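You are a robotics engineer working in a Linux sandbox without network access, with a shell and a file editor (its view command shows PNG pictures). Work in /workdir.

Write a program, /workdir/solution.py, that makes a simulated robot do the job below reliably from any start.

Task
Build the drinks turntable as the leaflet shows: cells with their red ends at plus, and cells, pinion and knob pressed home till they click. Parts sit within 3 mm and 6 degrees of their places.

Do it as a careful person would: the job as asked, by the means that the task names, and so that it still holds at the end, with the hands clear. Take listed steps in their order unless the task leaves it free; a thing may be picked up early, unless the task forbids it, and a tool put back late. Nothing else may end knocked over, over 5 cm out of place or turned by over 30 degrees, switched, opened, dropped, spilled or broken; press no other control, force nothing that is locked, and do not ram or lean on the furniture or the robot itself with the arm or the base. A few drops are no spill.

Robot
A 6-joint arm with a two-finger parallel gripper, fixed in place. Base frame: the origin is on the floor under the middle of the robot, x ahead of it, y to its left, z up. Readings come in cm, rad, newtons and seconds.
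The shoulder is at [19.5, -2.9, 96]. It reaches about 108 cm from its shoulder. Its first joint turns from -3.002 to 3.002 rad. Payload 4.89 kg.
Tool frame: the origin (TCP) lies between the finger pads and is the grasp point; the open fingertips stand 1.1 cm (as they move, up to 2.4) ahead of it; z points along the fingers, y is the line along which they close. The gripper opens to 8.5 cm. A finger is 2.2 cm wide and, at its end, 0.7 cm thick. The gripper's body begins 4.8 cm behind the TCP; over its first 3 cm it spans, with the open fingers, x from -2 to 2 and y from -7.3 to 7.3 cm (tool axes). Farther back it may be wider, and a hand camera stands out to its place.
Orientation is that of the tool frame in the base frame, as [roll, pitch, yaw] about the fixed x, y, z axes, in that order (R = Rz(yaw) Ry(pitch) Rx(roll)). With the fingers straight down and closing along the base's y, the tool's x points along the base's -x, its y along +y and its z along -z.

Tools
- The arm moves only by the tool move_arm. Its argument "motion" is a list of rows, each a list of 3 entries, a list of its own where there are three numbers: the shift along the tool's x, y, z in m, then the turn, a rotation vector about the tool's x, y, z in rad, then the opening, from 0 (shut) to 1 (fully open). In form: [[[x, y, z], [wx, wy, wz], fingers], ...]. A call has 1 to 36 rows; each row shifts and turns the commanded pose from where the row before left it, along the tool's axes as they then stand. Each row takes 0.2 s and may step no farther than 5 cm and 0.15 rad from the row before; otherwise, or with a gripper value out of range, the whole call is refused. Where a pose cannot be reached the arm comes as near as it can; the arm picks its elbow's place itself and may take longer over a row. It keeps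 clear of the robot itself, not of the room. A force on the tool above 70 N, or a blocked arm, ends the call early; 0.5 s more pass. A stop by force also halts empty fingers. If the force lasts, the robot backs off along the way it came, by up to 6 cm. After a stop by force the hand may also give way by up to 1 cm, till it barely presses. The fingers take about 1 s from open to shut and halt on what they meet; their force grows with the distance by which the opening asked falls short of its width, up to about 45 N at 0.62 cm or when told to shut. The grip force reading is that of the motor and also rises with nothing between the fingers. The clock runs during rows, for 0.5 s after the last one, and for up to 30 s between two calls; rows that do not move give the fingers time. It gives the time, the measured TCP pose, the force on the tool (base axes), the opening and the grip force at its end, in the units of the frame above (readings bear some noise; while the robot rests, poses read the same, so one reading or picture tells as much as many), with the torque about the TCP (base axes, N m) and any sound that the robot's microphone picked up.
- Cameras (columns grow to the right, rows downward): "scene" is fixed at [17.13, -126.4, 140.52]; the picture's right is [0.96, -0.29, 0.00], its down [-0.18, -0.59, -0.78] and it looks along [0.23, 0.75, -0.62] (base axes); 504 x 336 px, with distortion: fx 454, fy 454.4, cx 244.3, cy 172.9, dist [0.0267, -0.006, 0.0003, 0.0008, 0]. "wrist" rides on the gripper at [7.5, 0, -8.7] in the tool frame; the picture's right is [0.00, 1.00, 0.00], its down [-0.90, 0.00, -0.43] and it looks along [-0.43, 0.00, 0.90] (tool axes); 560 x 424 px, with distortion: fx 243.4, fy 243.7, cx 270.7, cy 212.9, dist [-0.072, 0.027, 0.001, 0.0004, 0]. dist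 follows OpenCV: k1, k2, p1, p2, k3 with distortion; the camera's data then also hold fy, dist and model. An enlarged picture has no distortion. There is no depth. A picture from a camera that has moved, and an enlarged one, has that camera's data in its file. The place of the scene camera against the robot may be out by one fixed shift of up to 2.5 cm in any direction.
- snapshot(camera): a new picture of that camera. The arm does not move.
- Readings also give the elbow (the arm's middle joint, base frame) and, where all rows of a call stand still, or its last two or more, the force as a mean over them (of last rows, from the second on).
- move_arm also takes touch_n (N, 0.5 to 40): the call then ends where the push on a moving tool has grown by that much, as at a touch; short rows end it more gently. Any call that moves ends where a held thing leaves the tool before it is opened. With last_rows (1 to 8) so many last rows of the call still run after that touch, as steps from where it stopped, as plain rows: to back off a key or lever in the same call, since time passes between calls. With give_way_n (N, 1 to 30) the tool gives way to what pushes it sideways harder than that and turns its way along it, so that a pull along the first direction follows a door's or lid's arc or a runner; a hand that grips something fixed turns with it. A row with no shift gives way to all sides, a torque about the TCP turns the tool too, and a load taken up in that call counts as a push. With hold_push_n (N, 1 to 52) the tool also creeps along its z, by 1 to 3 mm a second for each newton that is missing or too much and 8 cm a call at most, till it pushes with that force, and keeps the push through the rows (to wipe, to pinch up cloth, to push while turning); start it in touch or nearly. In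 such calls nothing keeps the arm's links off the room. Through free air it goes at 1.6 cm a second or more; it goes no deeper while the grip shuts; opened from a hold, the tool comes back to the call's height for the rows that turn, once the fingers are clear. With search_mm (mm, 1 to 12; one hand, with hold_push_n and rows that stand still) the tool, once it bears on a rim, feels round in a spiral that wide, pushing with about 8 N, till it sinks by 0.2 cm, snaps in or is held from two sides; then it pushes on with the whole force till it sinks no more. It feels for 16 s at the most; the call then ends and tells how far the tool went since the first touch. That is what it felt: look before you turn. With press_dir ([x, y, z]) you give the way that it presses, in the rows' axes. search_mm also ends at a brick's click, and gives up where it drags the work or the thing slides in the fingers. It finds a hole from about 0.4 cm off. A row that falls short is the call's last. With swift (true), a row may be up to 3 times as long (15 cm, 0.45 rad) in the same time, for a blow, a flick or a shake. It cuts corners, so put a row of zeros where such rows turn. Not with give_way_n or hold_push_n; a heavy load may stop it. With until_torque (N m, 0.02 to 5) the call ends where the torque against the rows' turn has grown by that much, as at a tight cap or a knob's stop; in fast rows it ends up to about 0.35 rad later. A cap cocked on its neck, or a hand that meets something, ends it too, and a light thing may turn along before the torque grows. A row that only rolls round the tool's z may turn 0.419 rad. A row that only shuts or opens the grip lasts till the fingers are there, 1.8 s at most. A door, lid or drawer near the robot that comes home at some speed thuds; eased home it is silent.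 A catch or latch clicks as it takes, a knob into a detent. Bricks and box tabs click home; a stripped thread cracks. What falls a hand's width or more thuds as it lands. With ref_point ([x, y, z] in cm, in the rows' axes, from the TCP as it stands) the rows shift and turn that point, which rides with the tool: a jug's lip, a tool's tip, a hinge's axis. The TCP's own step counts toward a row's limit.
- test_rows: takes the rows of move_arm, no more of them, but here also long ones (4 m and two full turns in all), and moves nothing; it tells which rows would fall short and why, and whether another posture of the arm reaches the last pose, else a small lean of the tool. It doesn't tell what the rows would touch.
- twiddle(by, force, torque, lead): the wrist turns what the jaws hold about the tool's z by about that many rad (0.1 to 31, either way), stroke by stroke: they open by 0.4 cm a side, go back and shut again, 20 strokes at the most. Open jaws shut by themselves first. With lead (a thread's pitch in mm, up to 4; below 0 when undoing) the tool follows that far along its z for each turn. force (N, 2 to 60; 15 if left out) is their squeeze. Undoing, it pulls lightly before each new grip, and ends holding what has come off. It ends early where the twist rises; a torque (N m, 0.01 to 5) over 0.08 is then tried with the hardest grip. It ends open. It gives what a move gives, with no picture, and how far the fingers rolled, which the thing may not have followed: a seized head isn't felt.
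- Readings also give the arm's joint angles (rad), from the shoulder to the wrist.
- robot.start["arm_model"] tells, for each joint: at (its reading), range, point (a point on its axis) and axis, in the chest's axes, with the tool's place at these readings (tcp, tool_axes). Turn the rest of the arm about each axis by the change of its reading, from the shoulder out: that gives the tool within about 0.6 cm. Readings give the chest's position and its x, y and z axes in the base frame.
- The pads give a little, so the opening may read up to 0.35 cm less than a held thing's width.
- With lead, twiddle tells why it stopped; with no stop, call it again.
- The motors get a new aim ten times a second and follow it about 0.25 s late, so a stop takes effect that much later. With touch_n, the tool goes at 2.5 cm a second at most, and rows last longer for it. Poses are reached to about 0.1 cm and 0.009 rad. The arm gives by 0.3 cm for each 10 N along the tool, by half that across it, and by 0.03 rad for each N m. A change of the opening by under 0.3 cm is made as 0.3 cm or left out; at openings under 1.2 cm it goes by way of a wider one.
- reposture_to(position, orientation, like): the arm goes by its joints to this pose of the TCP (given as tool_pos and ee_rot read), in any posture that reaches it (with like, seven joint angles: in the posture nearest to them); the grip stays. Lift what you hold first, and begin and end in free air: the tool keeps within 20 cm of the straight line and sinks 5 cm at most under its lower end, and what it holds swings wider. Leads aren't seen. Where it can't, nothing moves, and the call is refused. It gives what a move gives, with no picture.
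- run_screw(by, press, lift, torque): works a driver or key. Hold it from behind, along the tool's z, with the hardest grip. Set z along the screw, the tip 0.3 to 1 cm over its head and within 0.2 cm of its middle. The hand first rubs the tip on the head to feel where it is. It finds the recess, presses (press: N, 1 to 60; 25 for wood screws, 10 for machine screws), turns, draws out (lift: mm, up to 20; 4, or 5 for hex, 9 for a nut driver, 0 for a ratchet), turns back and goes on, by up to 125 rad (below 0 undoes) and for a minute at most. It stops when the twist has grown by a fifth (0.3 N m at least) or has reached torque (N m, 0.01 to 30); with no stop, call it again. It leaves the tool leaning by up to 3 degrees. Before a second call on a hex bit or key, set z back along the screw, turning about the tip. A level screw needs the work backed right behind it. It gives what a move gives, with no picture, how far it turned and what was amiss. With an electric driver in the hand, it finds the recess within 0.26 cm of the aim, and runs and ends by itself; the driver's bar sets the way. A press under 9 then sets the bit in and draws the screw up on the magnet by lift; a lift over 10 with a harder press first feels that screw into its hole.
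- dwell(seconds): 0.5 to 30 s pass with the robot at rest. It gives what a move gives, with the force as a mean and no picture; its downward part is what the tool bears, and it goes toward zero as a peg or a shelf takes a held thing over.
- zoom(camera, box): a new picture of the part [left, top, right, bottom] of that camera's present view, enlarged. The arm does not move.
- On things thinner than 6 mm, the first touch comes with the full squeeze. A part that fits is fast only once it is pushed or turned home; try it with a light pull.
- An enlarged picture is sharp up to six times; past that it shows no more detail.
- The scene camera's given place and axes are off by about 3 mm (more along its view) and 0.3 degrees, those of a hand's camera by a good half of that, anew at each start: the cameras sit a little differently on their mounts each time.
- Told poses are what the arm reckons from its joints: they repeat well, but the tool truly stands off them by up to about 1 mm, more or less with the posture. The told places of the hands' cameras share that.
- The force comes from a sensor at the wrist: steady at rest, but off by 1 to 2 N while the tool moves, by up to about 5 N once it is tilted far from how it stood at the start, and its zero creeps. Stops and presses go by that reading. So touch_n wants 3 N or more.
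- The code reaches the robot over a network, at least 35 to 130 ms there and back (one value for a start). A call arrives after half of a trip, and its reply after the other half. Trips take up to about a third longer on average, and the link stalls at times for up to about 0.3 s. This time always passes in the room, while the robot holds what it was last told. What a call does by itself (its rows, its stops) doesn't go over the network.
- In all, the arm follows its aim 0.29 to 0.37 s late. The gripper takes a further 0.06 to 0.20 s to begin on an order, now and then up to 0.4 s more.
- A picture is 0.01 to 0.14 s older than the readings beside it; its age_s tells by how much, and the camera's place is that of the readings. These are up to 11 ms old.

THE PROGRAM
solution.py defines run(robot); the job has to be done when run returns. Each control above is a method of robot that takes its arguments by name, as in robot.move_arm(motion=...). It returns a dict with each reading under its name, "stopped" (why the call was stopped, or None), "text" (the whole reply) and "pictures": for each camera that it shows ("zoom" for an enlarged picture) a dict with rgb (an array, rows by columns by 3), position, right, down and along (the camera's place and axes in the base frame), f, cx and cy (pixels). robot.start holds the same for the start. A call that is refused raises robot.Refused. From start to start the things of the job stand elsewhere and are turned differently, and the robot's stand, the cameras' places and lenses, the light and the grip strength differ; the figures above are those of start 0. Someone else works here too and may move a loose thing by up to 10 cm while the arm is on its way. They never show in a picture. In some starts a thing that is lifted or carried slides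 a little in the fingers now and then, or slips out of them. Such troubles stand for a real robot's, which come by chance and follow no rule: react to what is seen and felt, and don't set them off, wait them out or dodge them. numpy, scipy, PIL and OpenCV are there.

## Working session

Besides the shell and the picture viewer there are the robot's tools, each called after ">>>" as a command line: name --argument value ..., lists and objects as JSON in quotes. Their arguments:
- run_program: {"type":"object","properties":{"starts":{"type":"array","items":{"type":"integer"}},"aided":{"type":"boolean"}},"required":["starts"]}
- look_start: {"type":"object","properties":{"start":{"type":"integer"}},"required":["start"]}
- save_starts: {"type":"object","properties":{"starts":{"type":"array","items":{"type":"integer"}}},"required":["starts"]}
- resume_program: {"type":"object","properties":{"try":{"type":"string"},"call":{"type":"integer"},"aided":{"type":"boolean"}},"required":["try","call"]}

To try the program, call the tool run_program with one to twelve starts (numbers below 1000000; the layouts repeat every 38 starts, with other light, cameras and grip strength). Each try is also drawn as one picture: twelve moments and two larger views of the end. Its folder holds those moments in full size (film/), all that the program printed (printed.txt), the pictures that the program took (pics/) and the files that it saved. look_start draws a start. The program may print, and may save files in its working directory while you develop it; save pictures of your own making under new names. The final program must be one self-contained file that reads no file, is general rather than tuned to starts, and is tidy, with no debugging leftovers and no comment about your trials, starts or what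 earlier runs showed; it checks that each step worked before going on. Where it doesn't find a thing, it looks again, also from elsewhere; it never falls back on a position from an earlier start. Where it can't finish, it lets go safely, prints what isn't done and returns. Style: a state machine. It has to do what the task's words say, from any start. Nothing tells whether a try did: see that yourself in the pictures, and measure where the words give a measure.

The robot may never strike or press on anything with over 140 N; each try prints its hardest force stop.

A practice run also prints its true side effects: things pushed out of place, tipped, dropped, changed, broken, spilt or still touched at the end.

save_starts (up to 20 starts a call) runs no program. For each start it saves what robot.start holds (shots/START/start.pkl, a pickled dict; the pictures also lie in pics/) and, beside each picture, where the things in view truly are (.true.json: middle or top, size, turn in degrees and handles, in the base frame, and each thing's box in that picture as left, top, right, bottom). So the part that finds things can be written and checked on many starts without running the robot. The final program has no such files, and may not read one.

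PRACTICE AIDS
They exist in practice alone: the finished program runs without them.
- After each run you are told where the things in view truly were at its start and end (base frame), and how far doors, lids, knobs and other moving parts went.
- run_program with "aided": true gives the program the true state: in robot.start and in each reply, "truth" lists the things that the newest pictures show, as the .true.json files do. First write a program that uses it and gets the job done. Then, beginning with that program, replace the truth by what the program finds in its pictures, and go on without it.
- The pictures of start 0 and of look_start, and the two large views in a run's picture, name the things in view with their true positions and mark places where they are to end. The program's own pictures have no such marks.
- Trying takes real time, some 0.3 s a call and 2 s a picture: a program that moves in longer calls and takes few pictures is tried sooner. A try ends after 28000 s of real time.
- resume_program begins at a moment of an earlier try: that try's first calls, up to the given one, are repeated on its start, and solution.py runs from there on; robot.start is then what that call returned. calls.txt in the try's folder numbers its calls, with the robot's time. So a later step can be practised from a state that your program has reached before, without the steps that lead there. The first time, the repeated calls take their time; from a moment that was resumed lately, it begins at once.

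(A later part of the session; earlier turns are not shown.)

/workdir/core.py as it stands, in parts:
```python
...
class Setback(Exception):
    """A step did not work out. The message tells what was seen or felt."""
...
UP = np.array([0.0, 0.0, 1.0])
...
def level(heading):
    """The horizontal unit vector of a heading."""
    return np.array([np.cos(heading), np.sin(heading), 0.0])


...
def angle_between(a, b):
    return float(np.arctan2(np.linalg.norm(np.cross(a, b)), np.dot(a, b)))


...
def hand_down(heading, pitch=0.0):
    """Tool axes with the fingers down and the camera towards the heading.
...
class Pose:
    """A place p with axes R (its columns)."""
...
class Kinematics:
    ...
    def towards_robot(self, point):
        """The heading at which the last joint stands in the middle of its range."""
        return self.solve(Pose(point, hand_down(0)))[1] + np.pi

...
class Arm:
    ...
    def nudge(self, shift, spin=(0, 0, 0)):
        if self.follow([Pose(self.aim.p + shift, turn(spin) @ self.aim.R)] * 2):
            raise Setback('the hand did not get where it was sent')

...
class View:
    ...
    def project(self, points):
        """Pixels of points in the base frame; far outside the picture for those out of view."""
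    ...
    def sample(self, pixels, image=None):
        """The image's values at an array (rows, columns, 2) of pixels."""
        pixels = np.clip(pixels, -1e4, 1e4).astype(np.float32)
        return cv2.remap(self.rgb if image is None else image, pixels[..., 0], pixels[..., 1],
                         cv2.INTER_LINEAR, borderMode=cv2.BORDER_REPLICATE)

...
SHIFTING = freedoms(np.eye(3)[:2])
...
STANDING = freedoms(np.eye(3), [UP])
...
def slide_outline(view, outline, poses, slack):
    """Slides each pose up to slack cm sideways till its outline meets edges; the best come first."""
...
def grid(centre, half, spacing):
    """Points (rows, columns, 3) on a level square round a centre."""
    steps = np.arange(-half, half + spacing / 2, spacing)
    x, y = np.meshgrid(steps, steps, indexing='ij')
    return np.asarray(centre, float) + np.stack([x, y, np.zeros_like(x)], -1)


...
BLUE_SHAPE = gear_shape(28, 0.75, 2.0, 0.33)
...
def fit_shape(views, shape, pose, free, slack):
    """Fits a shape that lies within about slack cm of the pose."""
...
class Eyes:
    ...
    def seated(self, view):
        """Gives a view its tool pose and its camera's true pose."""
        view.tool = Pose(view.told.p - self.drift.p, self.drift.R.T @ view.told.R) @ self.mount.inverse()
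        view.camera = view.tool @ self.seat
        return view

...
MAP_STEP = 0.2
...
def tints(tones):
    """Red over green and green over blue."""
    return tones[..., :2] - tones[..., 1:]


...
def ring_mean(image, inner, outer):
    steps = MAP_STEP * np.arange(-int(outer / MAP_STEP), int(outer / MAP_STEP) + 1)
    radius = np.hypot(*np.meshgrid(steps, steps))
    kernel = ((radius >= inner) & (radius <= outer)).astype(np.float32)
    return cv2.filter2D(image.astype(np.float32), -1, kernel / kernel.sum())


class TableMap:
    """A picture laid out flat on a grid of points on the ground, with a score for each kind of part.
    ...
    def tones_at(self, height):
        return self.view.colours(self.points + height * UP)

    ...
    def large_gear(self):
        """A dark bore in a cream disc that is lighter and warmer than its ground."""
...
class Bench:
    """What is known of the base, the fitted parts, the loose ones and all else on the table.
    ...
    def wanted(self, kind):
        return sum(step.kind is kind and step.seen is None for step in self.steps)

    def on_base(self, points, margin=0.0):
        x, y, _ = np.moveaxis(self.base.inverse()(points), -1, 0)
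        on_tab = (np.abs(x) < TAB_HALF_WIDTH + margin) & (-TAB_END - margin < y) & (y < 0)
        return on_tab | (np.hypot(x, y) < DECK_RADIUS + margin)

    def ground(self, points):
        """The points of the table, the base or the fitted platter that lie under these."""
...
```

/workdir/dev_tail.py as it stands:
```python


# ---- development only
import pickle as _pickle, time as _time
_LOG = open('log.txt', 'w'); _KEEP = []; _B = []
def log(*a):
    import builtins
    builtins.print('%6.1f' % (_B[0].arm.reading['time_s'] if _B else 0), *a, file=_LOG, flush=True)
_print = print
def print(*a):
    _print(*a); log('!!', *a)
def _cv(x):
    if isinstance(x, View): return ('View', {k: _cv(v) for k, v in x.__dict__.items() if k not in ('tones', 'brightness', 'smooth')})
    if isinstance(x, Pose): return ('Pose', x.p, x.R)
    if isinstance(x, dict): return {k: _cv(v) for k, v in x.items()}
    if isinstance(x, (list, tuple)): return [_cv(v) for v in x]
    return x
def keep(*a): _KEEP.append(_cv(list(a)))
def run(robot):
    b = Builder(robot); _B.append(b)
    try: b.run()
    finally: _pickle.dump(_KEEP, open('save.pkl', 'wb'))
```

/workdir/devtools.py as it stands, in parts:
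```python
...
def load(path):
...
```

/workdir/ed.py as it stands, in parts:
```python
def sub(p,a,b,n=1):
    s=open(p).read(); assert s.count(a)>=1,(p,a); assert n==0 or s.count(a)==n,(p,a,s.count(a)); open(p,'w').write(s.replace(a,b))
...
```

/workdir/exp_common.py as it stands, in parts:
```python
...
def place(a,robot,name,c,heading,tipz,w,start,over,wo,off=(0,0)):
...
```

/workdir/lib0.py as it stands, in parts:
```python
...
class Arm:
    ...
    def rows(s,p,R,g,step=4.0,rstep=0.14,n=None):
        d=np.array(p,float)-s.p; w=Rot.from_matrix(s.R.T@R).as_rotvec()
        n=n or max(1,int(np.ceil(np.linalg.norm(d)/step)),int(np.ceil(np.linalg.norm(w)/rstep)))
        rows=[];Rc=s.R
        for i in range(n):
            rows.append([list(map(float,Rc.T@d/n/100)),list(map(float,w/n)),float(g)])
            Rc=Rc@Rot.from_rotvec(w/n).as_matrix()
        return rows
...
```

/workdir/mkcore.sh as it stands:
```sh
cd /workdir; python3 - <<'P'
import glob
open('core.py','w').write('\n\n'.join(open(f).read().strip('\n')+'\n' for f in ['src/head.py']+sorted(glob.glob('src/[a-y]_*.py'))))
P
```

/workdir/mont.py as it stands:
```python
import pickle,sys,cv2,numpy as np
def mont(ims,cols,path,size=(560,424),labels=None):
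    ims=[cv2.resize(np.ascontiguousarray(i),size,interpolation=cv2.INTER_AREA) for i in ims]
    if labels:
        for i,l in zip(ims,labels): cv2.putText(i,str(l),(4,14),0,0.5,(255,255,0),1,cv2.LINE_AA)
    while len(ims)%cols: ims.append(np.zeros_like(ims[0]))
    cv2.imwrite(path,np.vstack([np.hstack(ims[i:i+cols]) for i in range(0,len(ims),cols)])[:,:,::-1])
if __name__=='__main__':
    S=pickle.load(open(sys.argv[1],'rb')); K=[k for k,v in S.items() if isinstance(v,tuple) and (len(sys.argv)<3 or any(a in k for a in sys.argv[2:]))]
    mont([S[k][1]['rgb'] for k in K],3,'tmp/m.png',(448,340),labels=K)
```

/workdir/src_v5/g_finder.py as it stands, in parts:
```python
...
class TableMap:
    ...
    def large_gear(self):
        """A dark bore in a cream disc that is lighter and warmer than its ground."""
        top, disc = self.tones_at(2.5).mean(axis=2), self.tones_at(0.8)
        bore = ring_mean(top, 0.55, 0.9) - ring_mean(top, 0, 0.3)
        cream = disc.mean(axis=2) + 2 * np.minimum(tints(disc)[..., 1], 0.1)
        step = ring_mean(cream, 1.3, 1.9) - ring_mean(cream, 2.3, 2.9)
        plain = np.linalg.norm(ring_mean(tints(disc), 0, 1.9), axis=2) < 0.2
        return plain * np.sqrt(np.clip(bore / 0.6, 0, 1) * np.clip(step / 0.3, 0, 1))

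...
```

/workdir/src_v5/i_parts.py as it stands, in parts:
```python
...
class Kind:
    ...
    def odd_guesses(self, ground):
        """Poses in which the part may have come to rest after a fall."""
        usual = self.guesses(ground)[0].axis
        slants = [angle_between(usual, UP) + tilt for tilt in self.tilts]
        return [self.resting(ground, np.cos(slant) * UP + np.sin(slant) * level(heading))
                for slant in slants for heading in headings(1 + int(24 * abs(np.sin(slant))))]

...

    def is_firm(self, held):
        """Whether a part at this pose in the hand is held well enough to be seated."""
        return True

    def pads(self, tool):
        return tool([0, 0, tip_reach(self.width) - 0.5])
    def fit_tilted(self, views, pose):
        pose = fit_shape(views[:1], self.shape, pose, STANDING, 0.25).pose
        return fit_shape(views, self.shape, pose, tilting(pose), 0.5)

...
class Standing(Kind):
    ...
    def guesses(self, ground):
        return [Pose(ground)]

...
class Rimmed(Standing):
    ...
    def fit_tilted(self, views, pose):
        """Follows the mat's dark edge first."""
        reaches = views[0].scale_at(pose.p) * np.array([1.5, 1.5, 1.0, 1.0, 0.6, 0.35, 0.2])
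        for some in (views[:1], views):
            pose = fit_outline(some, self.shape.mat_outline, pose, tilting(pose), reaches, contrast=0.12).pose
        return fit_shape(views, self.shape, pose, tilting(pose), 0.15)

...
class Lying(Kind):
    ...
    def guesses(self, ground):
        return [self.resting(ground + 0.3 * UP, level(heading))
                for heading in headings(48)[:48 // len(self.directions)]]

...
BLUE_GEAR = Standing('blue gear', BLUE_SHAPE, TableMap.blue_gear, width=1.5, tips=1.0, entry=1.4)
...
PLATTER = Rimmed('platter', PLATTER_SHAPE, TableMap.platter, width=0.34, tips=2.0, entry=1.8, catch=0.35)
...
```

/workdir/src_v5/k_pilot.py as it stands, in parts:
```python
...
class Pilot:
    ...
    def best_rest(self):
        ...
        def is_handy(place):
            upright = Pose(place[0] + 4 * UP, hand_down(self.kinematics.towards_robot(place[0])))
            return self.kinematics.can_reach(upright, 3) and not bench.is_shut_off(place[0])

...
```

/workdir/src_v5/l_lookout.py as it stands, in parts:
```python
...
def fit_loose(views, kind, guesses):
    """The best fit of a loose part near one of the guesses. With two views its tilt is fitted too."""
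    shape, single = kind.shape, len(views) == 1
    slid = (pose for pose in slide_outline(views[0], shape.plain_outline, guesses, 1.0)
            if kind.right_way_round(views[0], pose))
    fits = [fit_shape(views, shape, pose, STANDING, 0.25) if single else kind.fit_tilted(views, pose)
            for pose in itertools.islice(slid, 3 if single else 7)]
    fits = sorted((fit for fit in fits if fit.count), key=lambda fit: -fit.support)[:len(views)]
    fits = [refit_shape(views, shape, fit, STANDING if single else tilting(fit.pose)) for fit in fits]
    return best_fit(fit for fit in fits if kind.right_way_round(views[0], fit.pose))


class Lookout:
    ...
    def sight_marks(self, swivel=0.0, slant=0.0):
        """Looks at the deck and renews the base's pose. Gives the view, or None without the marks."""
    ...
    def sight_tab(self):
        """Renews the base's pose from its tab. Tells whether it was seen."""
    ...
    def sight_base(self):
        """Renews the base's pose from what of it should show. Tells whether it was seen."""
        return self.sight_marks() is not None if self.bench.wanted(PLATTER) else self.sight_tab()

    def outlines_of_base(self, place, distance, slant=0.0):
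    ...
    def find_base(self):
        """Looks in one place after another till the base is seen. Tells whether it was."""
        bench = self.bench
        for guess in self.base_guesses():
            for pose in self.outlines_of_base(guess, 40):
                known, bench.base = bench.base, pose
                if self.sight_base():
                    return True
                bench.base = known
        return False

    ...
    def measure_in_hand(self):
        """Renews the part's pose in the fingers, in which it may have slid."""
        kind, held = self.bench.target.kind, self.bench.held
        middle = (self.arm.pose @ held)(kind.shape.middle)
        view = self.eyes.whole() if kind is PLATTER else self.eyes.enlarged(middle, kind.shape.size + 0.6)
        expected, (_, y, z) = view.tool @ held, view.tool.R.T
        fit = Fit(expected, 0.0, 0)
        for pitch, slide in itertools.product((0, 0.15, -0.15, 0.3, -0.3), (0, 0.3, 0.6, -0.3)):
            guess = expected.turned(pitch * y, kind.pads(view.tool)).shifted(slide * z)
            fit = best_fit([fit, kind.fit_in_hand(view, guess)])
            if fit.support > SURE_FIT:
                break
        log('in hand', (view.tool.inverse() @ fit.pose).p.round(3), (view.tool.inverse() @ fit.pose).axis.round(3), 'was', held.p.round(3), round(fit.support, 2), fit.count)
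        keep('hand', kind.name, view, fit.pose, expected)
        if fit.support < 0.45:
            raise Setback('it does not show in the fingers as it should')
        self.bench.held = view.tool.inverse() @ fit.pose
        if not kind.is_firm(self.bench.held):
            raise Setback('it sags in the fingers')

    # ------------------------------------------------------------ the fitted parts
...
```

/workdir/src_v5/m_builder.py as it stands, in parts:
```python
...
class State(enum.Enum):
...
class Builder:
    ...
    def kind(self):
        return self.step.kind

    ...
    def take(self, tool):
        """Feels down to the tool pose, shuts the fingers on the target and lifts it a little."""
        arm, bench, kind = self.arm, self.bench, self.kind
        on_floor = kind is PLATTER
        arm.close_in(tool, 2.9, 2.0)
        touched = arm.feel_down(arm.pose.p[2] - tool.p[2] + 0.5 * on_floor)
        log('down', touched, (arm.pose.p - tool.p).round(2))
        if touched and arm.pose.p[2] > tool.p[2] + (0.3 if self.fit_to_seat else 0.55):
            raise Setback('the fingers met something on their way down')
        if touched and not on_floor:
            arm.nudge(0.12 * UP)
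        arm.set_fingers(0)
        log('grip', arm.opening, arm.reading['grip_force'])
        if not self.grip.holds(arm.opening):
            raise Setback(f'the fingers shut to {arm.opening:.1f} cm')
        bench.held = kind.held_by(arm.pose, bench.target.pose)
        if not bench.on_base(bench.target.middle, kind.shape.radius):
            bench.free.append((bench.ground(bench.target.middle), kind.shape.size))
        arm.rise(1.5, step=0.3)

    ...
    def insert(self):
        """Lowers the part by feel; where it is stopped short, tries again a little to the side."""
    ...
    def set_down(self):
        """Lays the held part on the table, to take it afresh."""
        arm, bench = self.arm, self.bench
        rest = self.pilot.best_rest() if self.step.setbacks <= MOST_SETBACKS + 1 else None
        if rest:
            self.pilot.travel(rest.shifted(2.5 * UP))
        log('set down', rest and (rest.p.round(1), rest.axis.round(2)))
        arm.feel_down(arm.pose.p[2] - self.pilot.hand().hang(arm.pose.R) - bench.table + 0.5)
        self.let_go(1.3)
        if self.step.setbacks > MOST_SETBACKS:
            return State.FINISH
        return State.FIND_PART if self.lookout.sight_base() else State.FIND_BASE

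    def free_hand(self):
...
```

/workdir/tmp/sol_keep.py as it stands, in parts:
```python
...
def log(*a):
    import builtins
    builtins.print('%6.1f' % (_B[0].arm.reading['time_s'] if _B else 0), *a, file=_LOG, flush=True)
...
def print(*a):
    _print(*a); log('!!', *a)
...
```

```bash
cd /workdir && cat > t_tmp.py <<'E'
from devtools import *
K=load('runs/036_start64/save.pkl')
S=[k for k in K if k[0]=='survey']
c=np.array([28.35,-58.92,74.0]); rows=[]
for _,_,views,raised,base in S:
    b=Bench(); b.base=base
    pts=grid(c,6,MAP_STEP); ims=[]
    for v in views:
        m=TableMap(v,pts,b.hides)
        top, disc = m.tones_at(2.5).mean(axis=2), m.tones_at(0.8)
        bore = ring_mean(top, 0.55, 0.9) - ring_mean(top, 0, 0.3)
        cream = disc.mean(axis=2) + 2 * np.minimum(tints(disc)[..., 1], 0.1)
        step = ring_mean(cream, 1.3, 1.9) - ring_mean(cream, 2.3, 2.9)
        print(m.seen[30,30],round(m.large_gear()[28:33,28:33].max(),2),bore[28:33,28:33].max().round(2),step[30,30].round(2))
        ims.append(cv2.resize(v.sample(v.project(pts+UP)),(200,200),interpolation=cv2.INTER_CUBIC))
    rows.append(np.hstack(ims))
Image.fromarray(np.vstack(rows)).save('tmp/a.png')
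E
python3 t_tmp.py
```

```text
False 0.0 0.0 -0.01
False 0.01 0.01 0.01
True 0.53 0.73 0.07
True 0.52 0.72 0.08
True 0.36 0.71 0.03
True 0.55 0.75 0.08
False 0.0 0.13 -0.09
False 0.0 0.11 -0.08
True 0.59 0.82 0.09
True 0.59 0.86 0.1
True 0.39 0.72 0.02
True 0.31 0.67 0.01
```

View /workdir/tmp/a.png

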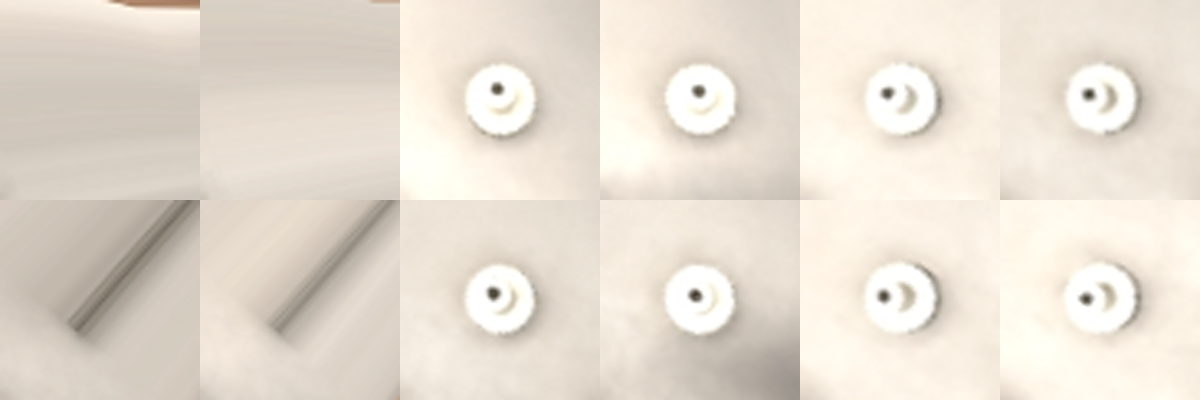

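```bash
cd /workdir && cat > /tmp/e4.py <<'E'
import sys; sys.path.insert(0,'/workdir')
from ed import *
sub('src/g_finder.py','''        """A dark bore in a cream disc that is lighter and warmer than its ground."""
''','''        """A dark bore in a cream disc that is lighter and warmer than its ground, or glaring white."""
''')
sub('src/g_finder.py','''        step = ring_mean(cream, 1.3, 1.9) - ring_mean(cream, 2.3, 2.9)
''','''        glare = disc.mean(axis=2) > np.log(250)
        step = ring_mean(cream + 0.1 * glare, 1.3, 1.9) - ring_mean(cream, 2.3, 2.9)
''')
# the platter is seated even when it sags
sub('src/i_parts.py','''    def is_firm(self, held):
        """Whether a part at this pose in the hand is held well enough to be seated."""
        return True

''','')
sub('src/i_parts.py','''
    def is_firm(self, held):
        return angle_between(held.axis, -UP) < 0.14
''','')
sub('src/l_lookout.py','''        if not kind.is_firm(self.bench.held):
            raise Setback('it sags in the fingers')
''','')
sub('src/m_builder.py','''        if touched and not on_floor:
            arm.nudge(0.12 * UP)
''','''        if touched:
            arm.nudge((-0.1 if on_floor else 0.12) * UP)
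''')
sub('src/k_pilot.py','''            upright = Pose(place[0] + 4 * UP, hand_down(self.kinematics.towards_robot(place[0])))
''','''            inward = self.kinematics.towards_robot(place[0])
            upright = Pose(place[0] + kind.shape.radius * level(inward) + 4 * UP, hand_down(inward))
''')
sub('src/l_lookout.py','''        return self.sight_marks() is not None if self.bench.wanted(PLATTER) else self.sight_tab()
''','''        bench = self.bench
        if not bench.wanted(PLATTER):
            return self.sight_tab()
        maybe_covered = bench.astray and bench.target is not None and bench.target.kind is PLATTER
        return self.sight_marks() is not None or (maybe_covered and self.sight_tab())
''')
sub('src/m_builder.py','''        return State.FIND_PART if self.lookout.sight_base() else State.FIND_BASE
''','''        if bench.on_base(bench.target.middle):
            return State.CHECK
        return State.FIND_PART if self.lookout.sight_base() else State.FIND_BASE
''')
sub('src/l_lookout.py','''    fits = [fit_shape(views, shape, pose, STANDING, 0.25) if single else kind.fit_tilted(views, pose)
            for pose in itertools.islice(slid, 3 if single else 7)]
''','''    if single:
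        starts = list(itertools.islice(slid, 3))
        starts += [fit_shape(views, shape, pose, SHIFTING, 0.25).pose for pose in starts[:1]]
        fits = [fit_shape(views, shape, pose, STANDING, 0.25) for pose in starts]
    else:
        fits = [kind.fit_tilted(views, pose) for pose in itertools.islice(slid, 7)]
''')
E
python3 /tmp/e4.py && sh mk.sh && cat > t_tmp.py <<'E'
from devtools import *
K=load('runs/036_start64/save.pkl')
H=[k for k in K if k[0]=='identify' and k[1]=='blue gear']
_,_,vs,p,g=H[0]
f=fit_loose(vs[:1],BLUE_GEAR,BLUE_GEAR.guesses(g)); print(f.pose.p,f.support)
f=fit_loose(vs,BLUE_GEAR,BLUE_GEAR.odd_guesses(g)); print(f.pose.p,f.pose.axis,f.support)
q=slide_outline(vs[0],BLUE_SHAPE.plain_outline,BLUE_GEAR.guesses(g),1.0)[0]
f=fit_shape(vs[:1],BLUE_SHAPE,q,SHIFTING,0.25); print(f.pose.p,f.support)
E
python3 t_tmp.py; cat t_ident.py | head -30
```

```text
[ 26.14014959 -44.37374482  74.02276497] 0.980544747081712
[ 26.1214858  -44.2286271   76.20200208] [-0.09110381  0.09823493 -0.99098436] 0.5206896551724138
[ 26.14013307 -44.37282819  74.03098347] 0.980544747081712
import sys,glob,time; sys.path.insert(0,'/workdir')
import core; core.log=core.keep=lambda *a:None
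from devtools import *
from multiprocessing import Pool
KN={k.name:k for k in KINDS}
def one(d):
    out=[]; rng=np.random.default_rng(1)
    for n,k in enumerate(load(d+'/save.pkl')):
        if k[0]!='identify' or len(k[2])!=1: continue
        kind=KN[k[1]]; views,pose,ground=k[2:]
        for t in range(3):
            g=ground+np.r_[rng.uniform(-.5,.5,2),0]
            t0=time.time(); f=fit_loose(views,kind,kind.guesses(g))
            out.append((d,n,k[1],f.support,time.time()-t0))
    return out
if __name__=='__main__':
    cv2.setNumThreads(1)
    with Pool(8) as p: R=sum(p.map(one,sorted(glob.glob('runs/02[34]_*'))),[])
    for name in KN:
        s=np.array([r[3] for r in R if r[2]==name]); print(name,len(s),np.quantile(s,[0,.02,.1,.5]).round(2),np.mean([r[4] for r in R if r[2]==name]).round(2))
    for r in R:
        if r[3]<.7: print(r)
```

```bash
cd /workdir && sed -i "s/Pool(8)/Pool(2)/; s/glob.glob('runs\/02\[34\]_\*')/glob.glob('runs\/03[36]_*')/; s/if k\[0\]!='identify' or len(k\[2\])!=1: continue/if k[0]!='identify' or len(k[2])!=1 or k[3] is None or fit_shape(k[2],KN[k[1]].shape,k[3],STANDING,0.1).support<0.65: continue/" t_ident.py && time python3 t_ident.py | cut -c1-150 | head -40
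```

```text
cell 132 [0.72 0.74 0.78 0.84] 0.35
pinion 78 [0.91 0.92 0.93 0.97] 0.17
blue gear 117 [0.92 0.92 0.97 0.98] 0.19
large gear 72 [0.85 0.85 0.86 0.92] 0.22
roller 276 [0.74 0.76 0.79 0.88] 0.24
platter 72 [0.83 0.84 0.84 0.89] 0.2
knob 69 [0.93 0.93 0.94 0.95] 0.09
real	1m39.785s
user	3m7.914s
sys	0m4.104s
```

>>> run_program --starts '[67,43,76,77,78,79,80,81]'

```text
start 67: the program ran to its end; ended at 715 s after 553 calls; force stops 0; side effects: none; picture: runs/037_start67/film.png
truly, at the start (base frame, cm): turntable base middle [55.8, -53.7, 76.4], turned -86.0 degrees; large gear middle [35.0, -32.6, 75.2], turned 13.0 degrees; blue gear middle [40.2, -65.3, 75.0], turned -95.0 degrees; orange roller middle [45.9, -38.9, 75.5], turned -177.0 degrees; orange roller middle [51.4, -38.6, 75.5], turned 3.0 degrees; orange roller middle [57.1, -38.3, 75.5], turned -177.0 degrees; orange roller middle [62.7, -38.0, 75.5], turned -177.0 degrees; turntable platter middle [49.7, -79.7, 75.6], turned 78.0 degrees; brass pinion middle [38.9, -60.5, 75.0], turned 23.0 degrees; speed knob middle [33.0, -75.1, 75.0], turned -97.0 degrees; battery cell middle [39.3, -44.8, 74.7], turned -68.0 degrees; battery cell middle [55.1, -32.3, 75.2], turned -11.0 degrees; carton inner wall middle [46.5, -17.9, 74.1], turned to 0.0 degrees (shut 90.0, open 0.0); carton wall top middle [46.5, -15.7, 74.1], turned to 0.0 degrees (shut 90.0, open 0.0); parts board middle [54.0, -34.5, 74.3], turned -87.0 degrees; carton front wall middle [46.5, -13.5, 74.1], turned to -0.0 degrees (shut 90.0, open 0.0)
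truly, at the end (base frame, cm): turntable base middle [55.8, -53.7, 76.4], turned -86.0 degrees; turntable platter middle [58.3, -53.5, 79.4], turned 75.0 degrees; speed knob middle [46.4, -54.3, 77.8], turned -51.0 degrees; leaflet middle [79.4, -60.4, 87.3], turned -90.0 degrees; parts board middle [54.0, -34.5, 74.3], turned -87.0 degrees
truly, parts that move: carton inner wall turns from 90 (shut) to 0 (open) degrees: 0 at the start, 0 to 0 on the way, 0 at the end; carton wall top turns from 90 (shut) to 0 (open) degrees: 0 at the start, 0 to 0 on the way, 0 at the end; carton front wall turns from 90 (shut) to 0 (open) degrees: -0 at the start, -0 to -0 on the way, -0 at the end; carton right front ear turns from 90 (shut) to 0 (open) degrees: 0 at the start, 0 to 0 on the way, 0 at the end; carton left front ear turns from 90 (shut) to 0 (open) degrees: 0 at the start, 0 to 0 on the way, 0 at the end
The turntable is built.

start 43: the program ran to its end; ended at 788 s after 546 calls; force stops 0; side effects: none; picture: runs/037_start43/film.png
truly, at the start (base frame, cm): turntable base middle [62.2, -41.1, 76.4], turned -92.0 degrees; large gear middle [41.7, -13.9, 75.2], turned -67.0 degrees; blue gear middle [43.0, -42.5, 75.0], turned -20.0 degrees; orange roller middle [54.9, -24.2, 75.5], turned -173.0 degrees; orange roller middle [60.3, -23.5, 75.5], turned 7.0 degrees; orange roller middle [66.0, -22.8, 75.5], turned -173.0 degrees; orange roller middle [71.5, -22.1, 75.5], turned -173.0 degrees; turntable platter middle [56.9, -66.9, 75.6], turned 160.0 degrees; brass pinion middle [39.3, -33.1, 75.0], turned -5.0 degrees; speed knob middle [42.1, -59.3, 75.0], turned 162.0 degrees; battery cell middle [43.9, -21.5, 74.7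], turned 104.0 degrees; battery cell middle [62.2, -14.9, 75.2], turned -149.0 degrees; carton inner wall middle [51.5, -2.9, 74.1], turned to 0.0 degrees (shut 90.0, open 0.0); carton left front ear middle [41.5, 1.4, 74.1], turned to 0.0 degrees (shut 90.0, open 0.0); carton wall top middle [51.5, -0.7, 74.1], turned to 0.0 degrees (shut 90.0, open 0.0); carton front wall middle [51.5, 1.5, 74.1], turned to -0.0 degrees (shut 90.0, open 0.0)
truly, at the end (base frame, cm): turntable base middle [62.2, -41.1, 76.4], turned -92.0 degrees; turntable platter middle [64.8, -41.2, 79.4], turned 153.0 degrees; speed knob middle [52.8, -40.8, 77.8], turned -138.0 degrees; parts board middle [62.6, -19.2, 74.3], turned -83.0 degrees; leaflet middle [86.7, -32.9, 87.3], turned -92.0 degrees
truly, parts that move: carton inner wall turns from 90 (shut) to 0 (open) degrees: 0 at the start, 0 to 0 on the way, 0 at the end; carton left front ear turns from 90 (shut) to 0 (open) degrees: 0 at the start, 0 to 0 on the way, 0 at the end; carton wall top turns from 90 (shut) to 0 (open) degrees: 0 at the start, 0 to 0 on the way, 0 at the end; carton front wall turns from 90 (shut) to 0 (open) degrees: -0 at the start, -0 to -0 on the way, -0 at the end; carton right front ear turns from 90 (shut) to 0 (open) degrees: 0 at the start, 0 to 0 on the way, 0 at the end
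The turntable is built.

start 76: the program ran to its end; ended at 728 s after 549 calls; force stops 0; side effects: none; picture: runs/037_start76/film.png
truly, at the start (base frame, cm): turntable base middle [50.9, -58.7, 76.4], turned -87.0 degrees; large gear middle [32.5, -43.5, 75.2], turned -51.0 degrees; blue gear middle [28.0, -56.4, 75.0], turned -25.0 degrees; orange roller middle [42.3, -42.7, 75.5], turned 178.0 degrees; orange roller middle [47.8, -42.9, 75.5], turned -2.0 degrees; orange roller middle [53.5, -43.2, 75.5], turned 178.0 degrees; orange roller middle [59.1, -43.4, 75.5], turned 178.0 degrees; turntable platter middle [47.1, -83.2, 75.6], turned 177.0 degrees; brass pinion middle [34.7, -55.2, 75.0], turned -37.0 degrees; speed knob middle [30.1, -63.4, 75.0], turned 110.0 degrees; battery cell middle [41.1, -37.8, 75.2], turned 175.0 degrees; battery cell middle [50.3, -35.5, 75.2], turned 4.0 degrees; carton left front ear middle [31.5, -18.6, 74.1], turned to 0.0 degrees (shut 90.0, open 0.0); carton inner wall middle [41.5, -22.9, 74.1], turned to 0.0 degrees (shut 90.0, open 0.0)
truly, at the end (base frame, cm): turntable base middle [50.9, -58.7, 76.4], turned -87.0 degrees; turntable platter middle [53.6, -58.5, 79.4], turned 177.0 degrees; speed knob middle [41.5, -59.3, 77.8], turned 155.0 degrees; parts board middle [50.8, -39.1, 74.3], turned -92.0 degrees; leaflet middle [77.2, -62.1, 87.3], turned -91.0 degrees
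truly, parts that move: carton left front ear turns from 90 (shut) to 0 (open) degrees: 0 at the start, 0 to 0 on the way, 0 at the end; carton inner wall turns from 90 (shut) to 0 (open) degrees: 0 at the start, 0 to 0 on the way, 0 at the end; carton wall top turns from 90 (shut) to 0 (open) degrees: 0 at the start, 0 to 0 on the way, 0 at the end; carton right front ear turns from 90 (shut) to 0 (open) degrees: 0 at the start, 0 to 0 on the way, 0 at the end; carton front wall turns from 90 (shut) to 0 (open) degrees: -0 at the start, -0 to -0 on the way, -0 at the end
The turntable is built.

start 77: the program ran to its end; ended at 724 s after 548 calls; force stops 0; side effects: none; picture: runs/037_start77/film.png
truly, at the start (base frame, cm): turntable base middle [44.2, -68.3, 76.4], turned -95.0 degrees; large gear middle [24.2, -48.4, 75.2], turned -119.0 degrees; blue gear middle [27.2, -74.3, 75.0], turned 59.0 degrees; orange roller middle [35.5, -52.4, 75.5], turned 177.0 degrees; orange roller middle [40.9, -52.7, 75.5], turned -3.0 degrees; orange roller middle [46.7, -52.9, 75.5], turned 177.0 degrees; orange roller middle [52.3, -53.2, 75.5], turned 177.0 degrees; turntable platter middle [42.3, -93.8, 75.6], turned 83.0 degrees; brass pinion middle [24.1, -58.9, 75.0], turned -55.0 degrees; speed knob middle [26.5, -83.4, 75.0], turned -74.0 degrees; battery cell middle [46.6, -44.4, 75.2], turned -83.0 degrees; battery cell middle [56.0, -43.4, 75.2], turned -178.0 degrees; carton left front ear middle [26.5, -28.6, 74.1], turned to 0.0 degrees (shut 90.0, open 0.0); carton inner wall middle [36.5, -32.9, 74.1], turned to 0.0 degrees (shut 90.0, open 0.0); carton wall top middle [36.5, -30.7, 74.1], turned to 0.0 degrees (shut 90.0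, open 0.0); carton front wall middle [36.5, -28.5, 74.1], turned to -0.0 degrees (shut 90.0, open 0.0)
truly, at the end (base frame, cm): turntable base middle [44.2, -68.3, 76.4], turned -95.0 degrees; turntable platter middle [46.9, -68.6, 79.4], turned 73.0 degrees; speed knob middle [34.9, -67.4, 77.8], turned -28.0 degrees; parts board middle [44.1, -48.8, 74.3], turned -93.0 degrees; leaflet middle [70.5, -79.5, 87.3], turned -91.0 degrees
truly, parts that move: carton left front ear turns from 90 (shut) to 0 (open) degrees: 0 at the start, 0 to 0 on the way, 0 at the end; carton inner wall turns from 90 (shut) to 0 (open) degrees: 0 at the start, 0 to 0 on the way, 0 at the end; carton wall top turns from 90 (shut) to 0 (open) degrees: 0 at the start, 0 to 0 on the way, 0 at the end; carton front wall turns from 90 (shut) to 0 (open) degrees: -0 at the start, -0 to -0 on the way, -0 at the end; carton right front ear turns from 90 (shut) to 0 (open) degrees: 0 at the start, 0 to 0 on the way, 0 at the end
The turntable is built.

start 78: the program ran to its end; ended at 727 s after 562 calls; force stops 0; side effects: none; picture: runs/037_start78/film.png
truly, at the start (base frame, cm): turntable base middle [49.9, -58.3, 76.4], turned 86.0 degrees; large gear middle [33.4, -40.7, 75.2], turned 94.0 degrees; blue gear middle [26.5, -47.5, 75.0], turned 35.0 degrees; orange roller middle [45.2, -44.1, 75.5], turned -175.0 degrees; orange roller middle [50.6, -43.6, 75.5], turned 5.0 degrees; orange roller middle [56.3, -43.1, 75.5], turned -175.0 degrees; orange roller middle [61.9, -42.6, 75.5], turned -175.0 degrees; turntable platter middle [37.1, -83.0, 75.6], turned 38.0 degrees; brass pinion middle [34.5, -53.4, 75.0], turned -80.0 degrees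; speed knob middle [32.9, -59.4, 75.0], turned -61.0 degrees; battery cell middle [43.0, -35.9, 75.2], turned 15.0 degrees; battery cell middle [62.1, -38.5, 75.2], turned -180.0 degrees; carton inner wall middle [41.5, -22.9, 74.1], turned to 0.0 degrees (shut 90.0, open 0.0); carton wall top middle [41.5, -20.7, 74.1], turned to 0.0 degrees (shut 90.0, open 0.0); carton front wall middle [41.5, -18.5, 74.1], turned to -0.0 degrees (shut 90.0, open 0.0); carton left front ear middle [31.5, -18.6, 74.1], turned to 0.0 degrees (shut 90.0, open 0.0)
truly, at the end (base frame, cm): turntable base middle [49.9, -58.3, 76.4], turned 86.0 degrees; turntable platter middle [47.3, -58.2, 79.4], turned 40.0 degrees; speed knob middle [59.2, -59.0, 77.8], turned -48.0 degrees; leaflet middle [77.4, -71.5, 87.3], turned -80.0 degrees; parts board middle [53.1, -39.3, 74.3], turned -85.0 degrees
truly, parts that move: carton inner wall turns from 90 (shut) to 0 (open) degrees: 0 at the start, 0 to 0 on the way, 0 at the end; carton wall top turns from 90 (shut) to 0 (open) degrees: 0 at the start, 0 to 0 on the way, 0 at the end; carton front wall turns from 90 (shut) to 0 (open) degrees: -0 at the start, -0 to -0 on the way, -0 at the end; carton left front ear turns from 90 (shut) to 0 (open) degrees: 0 at the start, 0 to 0 on the way, 0 at the end; carton right front ear turns from 90 (shut) to 0 (open) degrees: 0 at the start, 0 to 0 on the way, 0 at the end
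The turntable is built.

start 79: the program ran to its end; ended at 724 s after 538 calls; force stops 0; side effects: none; picture: runs/037_start79/film.png
truly, at the start (base frame, cm): turntable base middle [42.4, -58.4, 76.4], turned -88.0 degrees; large gear middle [21.1, -37.7, 75.2], turned 42.0 degrees; blue gear middle [29.9, -43.0, 75.0], turned 45.0 degrees; orange roller middle [40.9, -44.6, 75.5], turned -176.0 degrees; orange roller middle [46.3, -44.2, 75.5], turned 4.0 degrees; orange roller middle [52.1, -43.8, 75.5], turned -176.0 degrees; orange roller middle [57.7, -43.4, 75.5], turned -176.0 degrees; turntable platter middle [49.7, -84.1, 75.6], turned 97.0 degrees; brass pinion middle [27.0, -54.1, 75.0], turned 137.0 degrees; speed knob middle [21.6, -57.3, 75.0], turned 123.0 degrees; battery cell middle [40.4, -28.8, 74.7], turned -12.0 degrees; battery cell middle [44.6, -38.6, 75.4], turned -156.0 degrees
truly, at the end (base frame, cm): turntable base middle [42.4, -58.4, 76.4], turned -88.0 degrees; turntable platter middle [45.1, -58.4, 79.4], turned 98.0 degrees; speed knob middle [33.1, -58.8, 77.8], turned 169.0 degrees; parts board middle [49.1, -40.0, 74.3], turned -86.0 degrees; leaflet middle [73.0, -62.8, 87.3], turned -89.0 degrees
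truly, parts that move: carton inner wall turns from 90 (shut) to 0 (open) degrees: 0 at the start, 0 to 0 on the way, 0 at the end; carton wall top turns from 90 (shut) to 0 (open) degrees: 0 at the start, 0 to 0 on the way, 0 at the end; carton front wall turns from 90 (shut) to 0 (open) degrees: -0 at the start, -0 to -0 on the way, -0 at the end; carton right front ear turns from 90 (shut) to 0 (open) degrees: 0 at the start, 0 to 0 on the way, 0 at the end; carton left front ear turns from 90 (shut) to 0 (open) degrees: 0 at the start, 0 to 0 on the way, 0 at the end
The turntable is built.

start 80: the program ran to its end; ended at 743 s after 534 calls; force stops 0; side effects: none; picture: runs/037_start80/film.png
truly, at the start (base frame, cm): turntable base middle [35.5, -64.6, 76.4], turned 179.0 degrees; large gear middle [61.8, -45.0, 75.2], turned 122.0 degrees; blue gear middle [33.9, -42.9, 75.0], turned 180.0 degrees; orange roller middle [49.5, -55.7, 75.5], turned 91.0 degrees; orange roller middle [49.6, -61.1, 75.5], turned -89.0 degrees; orange roller middle [49.7, -66.9, 75.5], turned 91.0 degrees; orange roller middle [49.7, -72.5, 75.5], turned 91.0 degrees; turntable platter middle [8.8, -61.3, 75.6], turned 138.0 degrees; brass pinion middle [42.4, -47.6, 75.0], turned 107.0 degrees; speed knob middle [30.7, -48.5, 75.0], turned -121.0 degrees; battery cell middle [52.0, -51.5, 75.0], turned -106.0 degrees; battery cell middle [52.5, -80.4, 74.7], turned -90.0 degrees
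truly, at the end (base frame, cm): turntable base middle [35.5, -64.6, 76.4], turned 179.0 degrees; turntable platter middle [35.5, -67.3, 79.4], turned 136.0 degrees; speed knob middle [35.7, -55.2, 77.8], turned -117.0 degrees; parts board middle [53.6, -64.0, 74.3], turned -179.0 degrees; leaflet middle [22.6, -91.0, 87.3], turned -174.0 degrees; carton inner wall middle [72.1, -56.5, 74.1], turned to 0.0 degrees (shut 90.0, open 0.0); carton wall top middle [74.3, -56.5, 74.1], turned to 0.0 degrees (shut 90.0, open 0.0)
truly, parts that move: carton inner wall turns from 90 (shut) to 0 (open) degrees: 0 at the start, 0 to 0 on the way, 0 at the end; carton right front ear turns from 90 (shut) to 0 (open) degrees: 0 at the start, 0 to 0 on the way, 0 at the end; carton wall top turns from 90 (shut) to 0 (open) degrees: 0 at the start, 0 to 0 on the way, 0 at the end; carton left front ear turns from 90 (shut) to 0 (open) degrees: 0 at the start, 0 to 0 on the way, 0 at the end; carton front wall turns from 90 (shut) to 0 (open) degrees: -0 at the start, -0 to -0 on the way, -0 at the end
The turntable is built.

start 81: the program ran to its end; ended at 820 s after 590 calls; force stops 0; side effects: none; picture: runs/037_start81/film.png
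truly, at the start (base frame, cm): turntable base middle [62.2, -41.1, 76.4], turned -92.0 degrees; large gear middle [41.7, -13.9, 75.2], turned -67.0 degrees; blue gear middle [43.0, -42.5, 75.0], turned -20.0 degrees; orange roller middle [54.9, -24.2, 75.5], turned -173.0 degrees; orange roller middle [60.3, -23.5, 75.5], turned 7.0 degrees; orange roller middle [66.0, -22.8, 75.5], turned -173.0 degrees; orange roller middle [71.5, -22.1, 75.5], turned -173.0 degrees; turntable platter middle [56.9, -66.9, 75.6], turned 160.0 degrees; brass pinion middle [39.3, -33.1, 75.0], turned -5.0 degrees; speed knob middle [42.1, -59.3, 75.0], turned 162.0 degrees; battery cell middle [43.9, -21.5, 74.7], turned 104.0 degrees; battery cell middle [62.2, -14.9, 75.2], turned -149.0 degrees; parts board middle [62.6, -19.2, 74.3], turned -83.0 degrees; carton inner wall middle [51.5, -2.9, 74.1], turned to 0.0 degrees (shut 90.0, open 0.0); carton wall top middle [51.5, -0.7, 74.1], turned to 0.0 degrees (shut 90.0, open 0.0); carton front wall middle [51.5, 1.5, 74.1], turned to -0.0 degrees (shut 90.0, open 0.0)
truly, at the end (base frame, cm): turntable base middle [62.2, -41.1, 76.4], turned -92.0 degrees; turntable platter middle [64.9, -41.2, 79.4], turned 154.0 degrees; speed knob middle [52.8, -40.8, 77.8], turned -42.0 degrees; parts board middle [62.7, -19.2, 74.3], turned -83.0 degrees; leaflet middle [86.7, -32.9, 87.3], turned -92.0 degrees
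truly, parts that move: carton inner wall turns from 90 (shut) to 0 (open) degrees: 0 at the start, 0 to 0 on the way, 0 at the end; carton wall top turns from 90 (shut) to 0 (open) degrees: 0 at the start, 0 to 0 on the way, 0 at the end; carton front wall turns from 90 (shut) to 0 (open) degrees: -0 at the start, -0 to -0 on the way, -0 at the end; carton right front ear turns from 90 (shut) to 0 (open) degrees: 0 at the start, 0 to 0 on the way, 0 at the end; carton left front ear turns from 90 (shut) to 0 (open) degrees: 0 at the start, 0 to 0 on the way, 0 at the end
knob: it has slipped out of the fingers
knob: it has to be laid down anew
The turntable is built.
```

```bash
cd /workdir; ls; cat mk.sh; python3 summ.py 037 | head -100
```

```text
core.py
dev_drop.py
dev_tail.py
devtools.py
ed.py
exp2.py
exp_common.py
lib0.py
mk.sh
mkcore.sh
mkdrop.sh
mont.py
pics
runs
shots
solution.py
src
src_v0
src_v1
src_v2
src_v3
src_v4
src_v5
start0
stitch.py
summ.py
t_bench.py
t_confirm.py
t_find.py
t_fix.py
t_hover.py
t_ident.py
t_leaf.py
t_near.py
t_near2.py
t_plat.py
t_plat2.py
t_raised.py
t_room.py
t_scene.py
t_seat.py
t_stat.py
t_surv.py
t_tmp.py
tmp
tri.py
cd /workdir; sh mkcore.sh; cat core.py dev_tail.py > solution.py; python3 -m pyflakes solution.py 2>/dev/null; python3 -c "import ast;ast.parse(open('solution.py').read())"
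== 037_start43 787.5 !! The turntable is built.
    681.9 platter hand d=[-0.06 -0.33  0.75] ax=[ 0.008  0.165 -0.986] sup=0.78
== 037_start67 714.7 !! The turntable is built.
== 037_start76 727.6 !! The turntable is built.
== 037_start77 724.0 !! The turntable is built.
    135.9 !! odd cell (array([ 55.97, -43.51,  75.18]), array([-0.98, -0.03,  0.19])) 1.0 356
== 037_start78 727.4 !! The turntable is built.
    719.4 pressed -0.09 True
== 037_start79 724.0 !! The turntable is built.
== 037_start80 743.4 !! The turntable is built.
== 037_start81 820.0 !! The turntable is built.
    707.0 !! knob: it has slipped out of the fingers
    728.6 !! odd knob (array([ 43.44, -56.8 ,  75.19]), array([-0.16,  0.99, -0.  ])) 1.0 215
    knob 728.6 grasp inf None
    744.7 !! knob: it has to be laid down anew
    750.1 set down (array([ 47.4, -53. ,  76.2]), array([ 0.  ,  0.87, -0.5 ]))
```

```bash
cd /workdir; wc -l src/*; grep -n "log(\|keep(" src/*.py | wc -l; grep -n "log(\|keep(" src/*.py; cat dev_tail.py
```

```text
   110 src/a_geometry.py
   204 src/b_arm.py
   262 src/c_view.py
   171 src/d_base.py
   162 src/e_shapes.py
   105 src/f_eyes.py
   115 src/g_finder.py
   165 src/h_room.py
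    22 src/head.py
   305 src/i_parts.py
   170 src/j_bench.py
   135 src/k_pilot.py
   263 src/l_lookout.py
   301 src/m_builder.py
  2490 total
31
src/b_arm.py:197:            if abs(push).max() > 2: log('   gap %.2f' % gap, push.round(1), self.clicks)
src/c_view.py:73:        return np.log(self.sample(self.project(points)).astype(np.float32) + 10) - self.cast
src/c_view.py:86:        return np.log(self.smooth + DARK_LEVEL)
src/g_finder.py:81:        glare = disc.mean(axis=2) > np.log(250)
src/k_pilot.py:81:        log('grasp', round(best[0], 2), best[1] and (best[1].tool.p.round(1), best[1].tool.axis.round(2), best[1].opening))
src/l_lookout.py:41:        log('marks', round(fit.support, 2), fit.count, (fit.pose.p - base.p).round(2))
src/l_lookout.py:70:            log('outline', fit.pose.p.round(1), round(fit.support, 2))
src/l_lookout.py:109:        log('calibrated', self.bench.base.p.round(2), np.degrees(self.bench.base.heading).round(1), self.eyes.seat.p.round(2), round(miss, 2))
src/l_lookout.py:121:        log('confirm', (fit.pose.p - base.p).round(3), round(fit.support, 2), fit.count)
src/l_lookout.py:122:        keep('confirm', step.kind.name, view, fit.pose)
src/l_lookout.py:149:        log('survey', len(bench.leaflets), len(bench.free), [(s.kind.name, round(s.score, 2)) for s in bench.loose if s.score > 0.45])
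src/l_lookout.py:150:        keep('survey', '', views, [s[2] for s in bench.stations], bench.base)
src/l_lookout.py:158:        log('round', place.round(1), [(l.frame.p[:2].round(1).tolist(), round(np.degrees(l.frame.heading))) for l in self.bench.leaflets], [(s.kind.name, round(s.score, 2)) for s in self.bench.loose if s.score > 0.45])
src/l_lookout.py:159:        keep('round', '', views, self.bench.stations[-1][2], self.bench.base, self.bench.fixtures)
src/l_lookout.py:172:        log('identify', kind.name, spot.middle.round(1), round(spot.score, 2), len(anew), fit.pose and fit.pose.p.round(2), round(fit.support, 2), fit.count)
src/l_lookout.py:177:            log('!! odd', kind.name, fit.pose and (fit.pose.p.round(2), fit.pose.axis.round(2)), round(fit.support, 2), fit.count)
src/l_lookout.py:178:        keep('identify', kind.name, views, fit.pose, ground)
src/l_lookout.py:203:        log('hover', last.pose.p.round(2), round(last.support, 2), fit.pose.p.round(2), fit.pose.axis.round(3), round(fit.support, 2))
src/l_lookout.py:204:        keep('hover', spot.kind.name, [self.target_view, view], fit.pose)
src/l_lookout.py:222:        log('in hand', (view.tool.inverse() @ fit.pose).p.round(3), (view.tool.inverse() @ fit.pose).axis.round(3), 'was', held.p.round(3), round(fit.support, 2), fit.count)
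src/l_lookout.py:223:        keep('hand', kind.name, view, fit.pose, expected)
src/l_lookout.py:248:        log('slanted', (fit.pose.p - bench.base.p).round(2), round(fit.support, 2))
src/l_lookout.py:261:    log('seated', kind.name, fit.pose.p.round(2), 'miss %.2f tilt %.1f' % (np.linalg.norm(fit.pose(kind.shape.middle) - step.seat(kind.shape.middle)), np.degrees(angle_between(fit.pose.axis, step.seat.axis))), round(fit.support, 2), fit.count)
src/l_lookout.py:262:    keep('seated', kind.name, views, fit.pose, step.seat)
src/m_builder.py:50:            log('state', state.name)
src/m_builder.py:157:        log('down', touched, (arm.pose.p - tool.p).round(2))
src/m_builder.py:163:        log('grip', arm.opening, arm.reading['grip_force'])
src/m_builder.py:207:            log('entry', (arm.pose.p - place.p).round(2), place.axis.round(2))
src/m_builder.py:209:            log('inserted' if gap < kind.catch else '!! blocked', round(gap, 2), arm.clicks > clicks)
src/m_builder.py:235:        log('pressed', round(gap, 2), arm.clicks > clicks)
src/m_builder.py:262:        log('set down', rest and (rest.p.round(1), rest.axis.round(2)))


# ---- development only
import pickle as _pickle, time as _time
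_LOG = open('log.txt', 'w'); _KEEP = []; _B = []
def log(*a):
    import builtins
    builtins.print('%6.1f' % (_B[0].arm.reading['time_s'] if _B else 0), *a, file=_LOG, flush=True)
_print = print
def print(*a):
    _print(*a); log('!!', *a)
def _cv(x):
    if isinstance(x, View): return ('View', {k: _cv(v) for k, v in x.__dict__.items() if k not in ('tones', 'brightness', 'smooth')})
    if isinstance(x, Pose): return ('Pose', x.p, x.R)
    if isinstance(x, dict): return {k: _cv(v) for k, v in x.items()}
    if isinstance(x, (list, tuple)): return [_cv(v) for v in x]
    return x
def keep(*a): _KEEP.append(_cv(list(a)))
def run(robot):
    b = Builder(robot); _B.append(b)
    try: b.run()
    finally: _pickle.dump(_KEEP, open('save.pkl', 'wb'))
```

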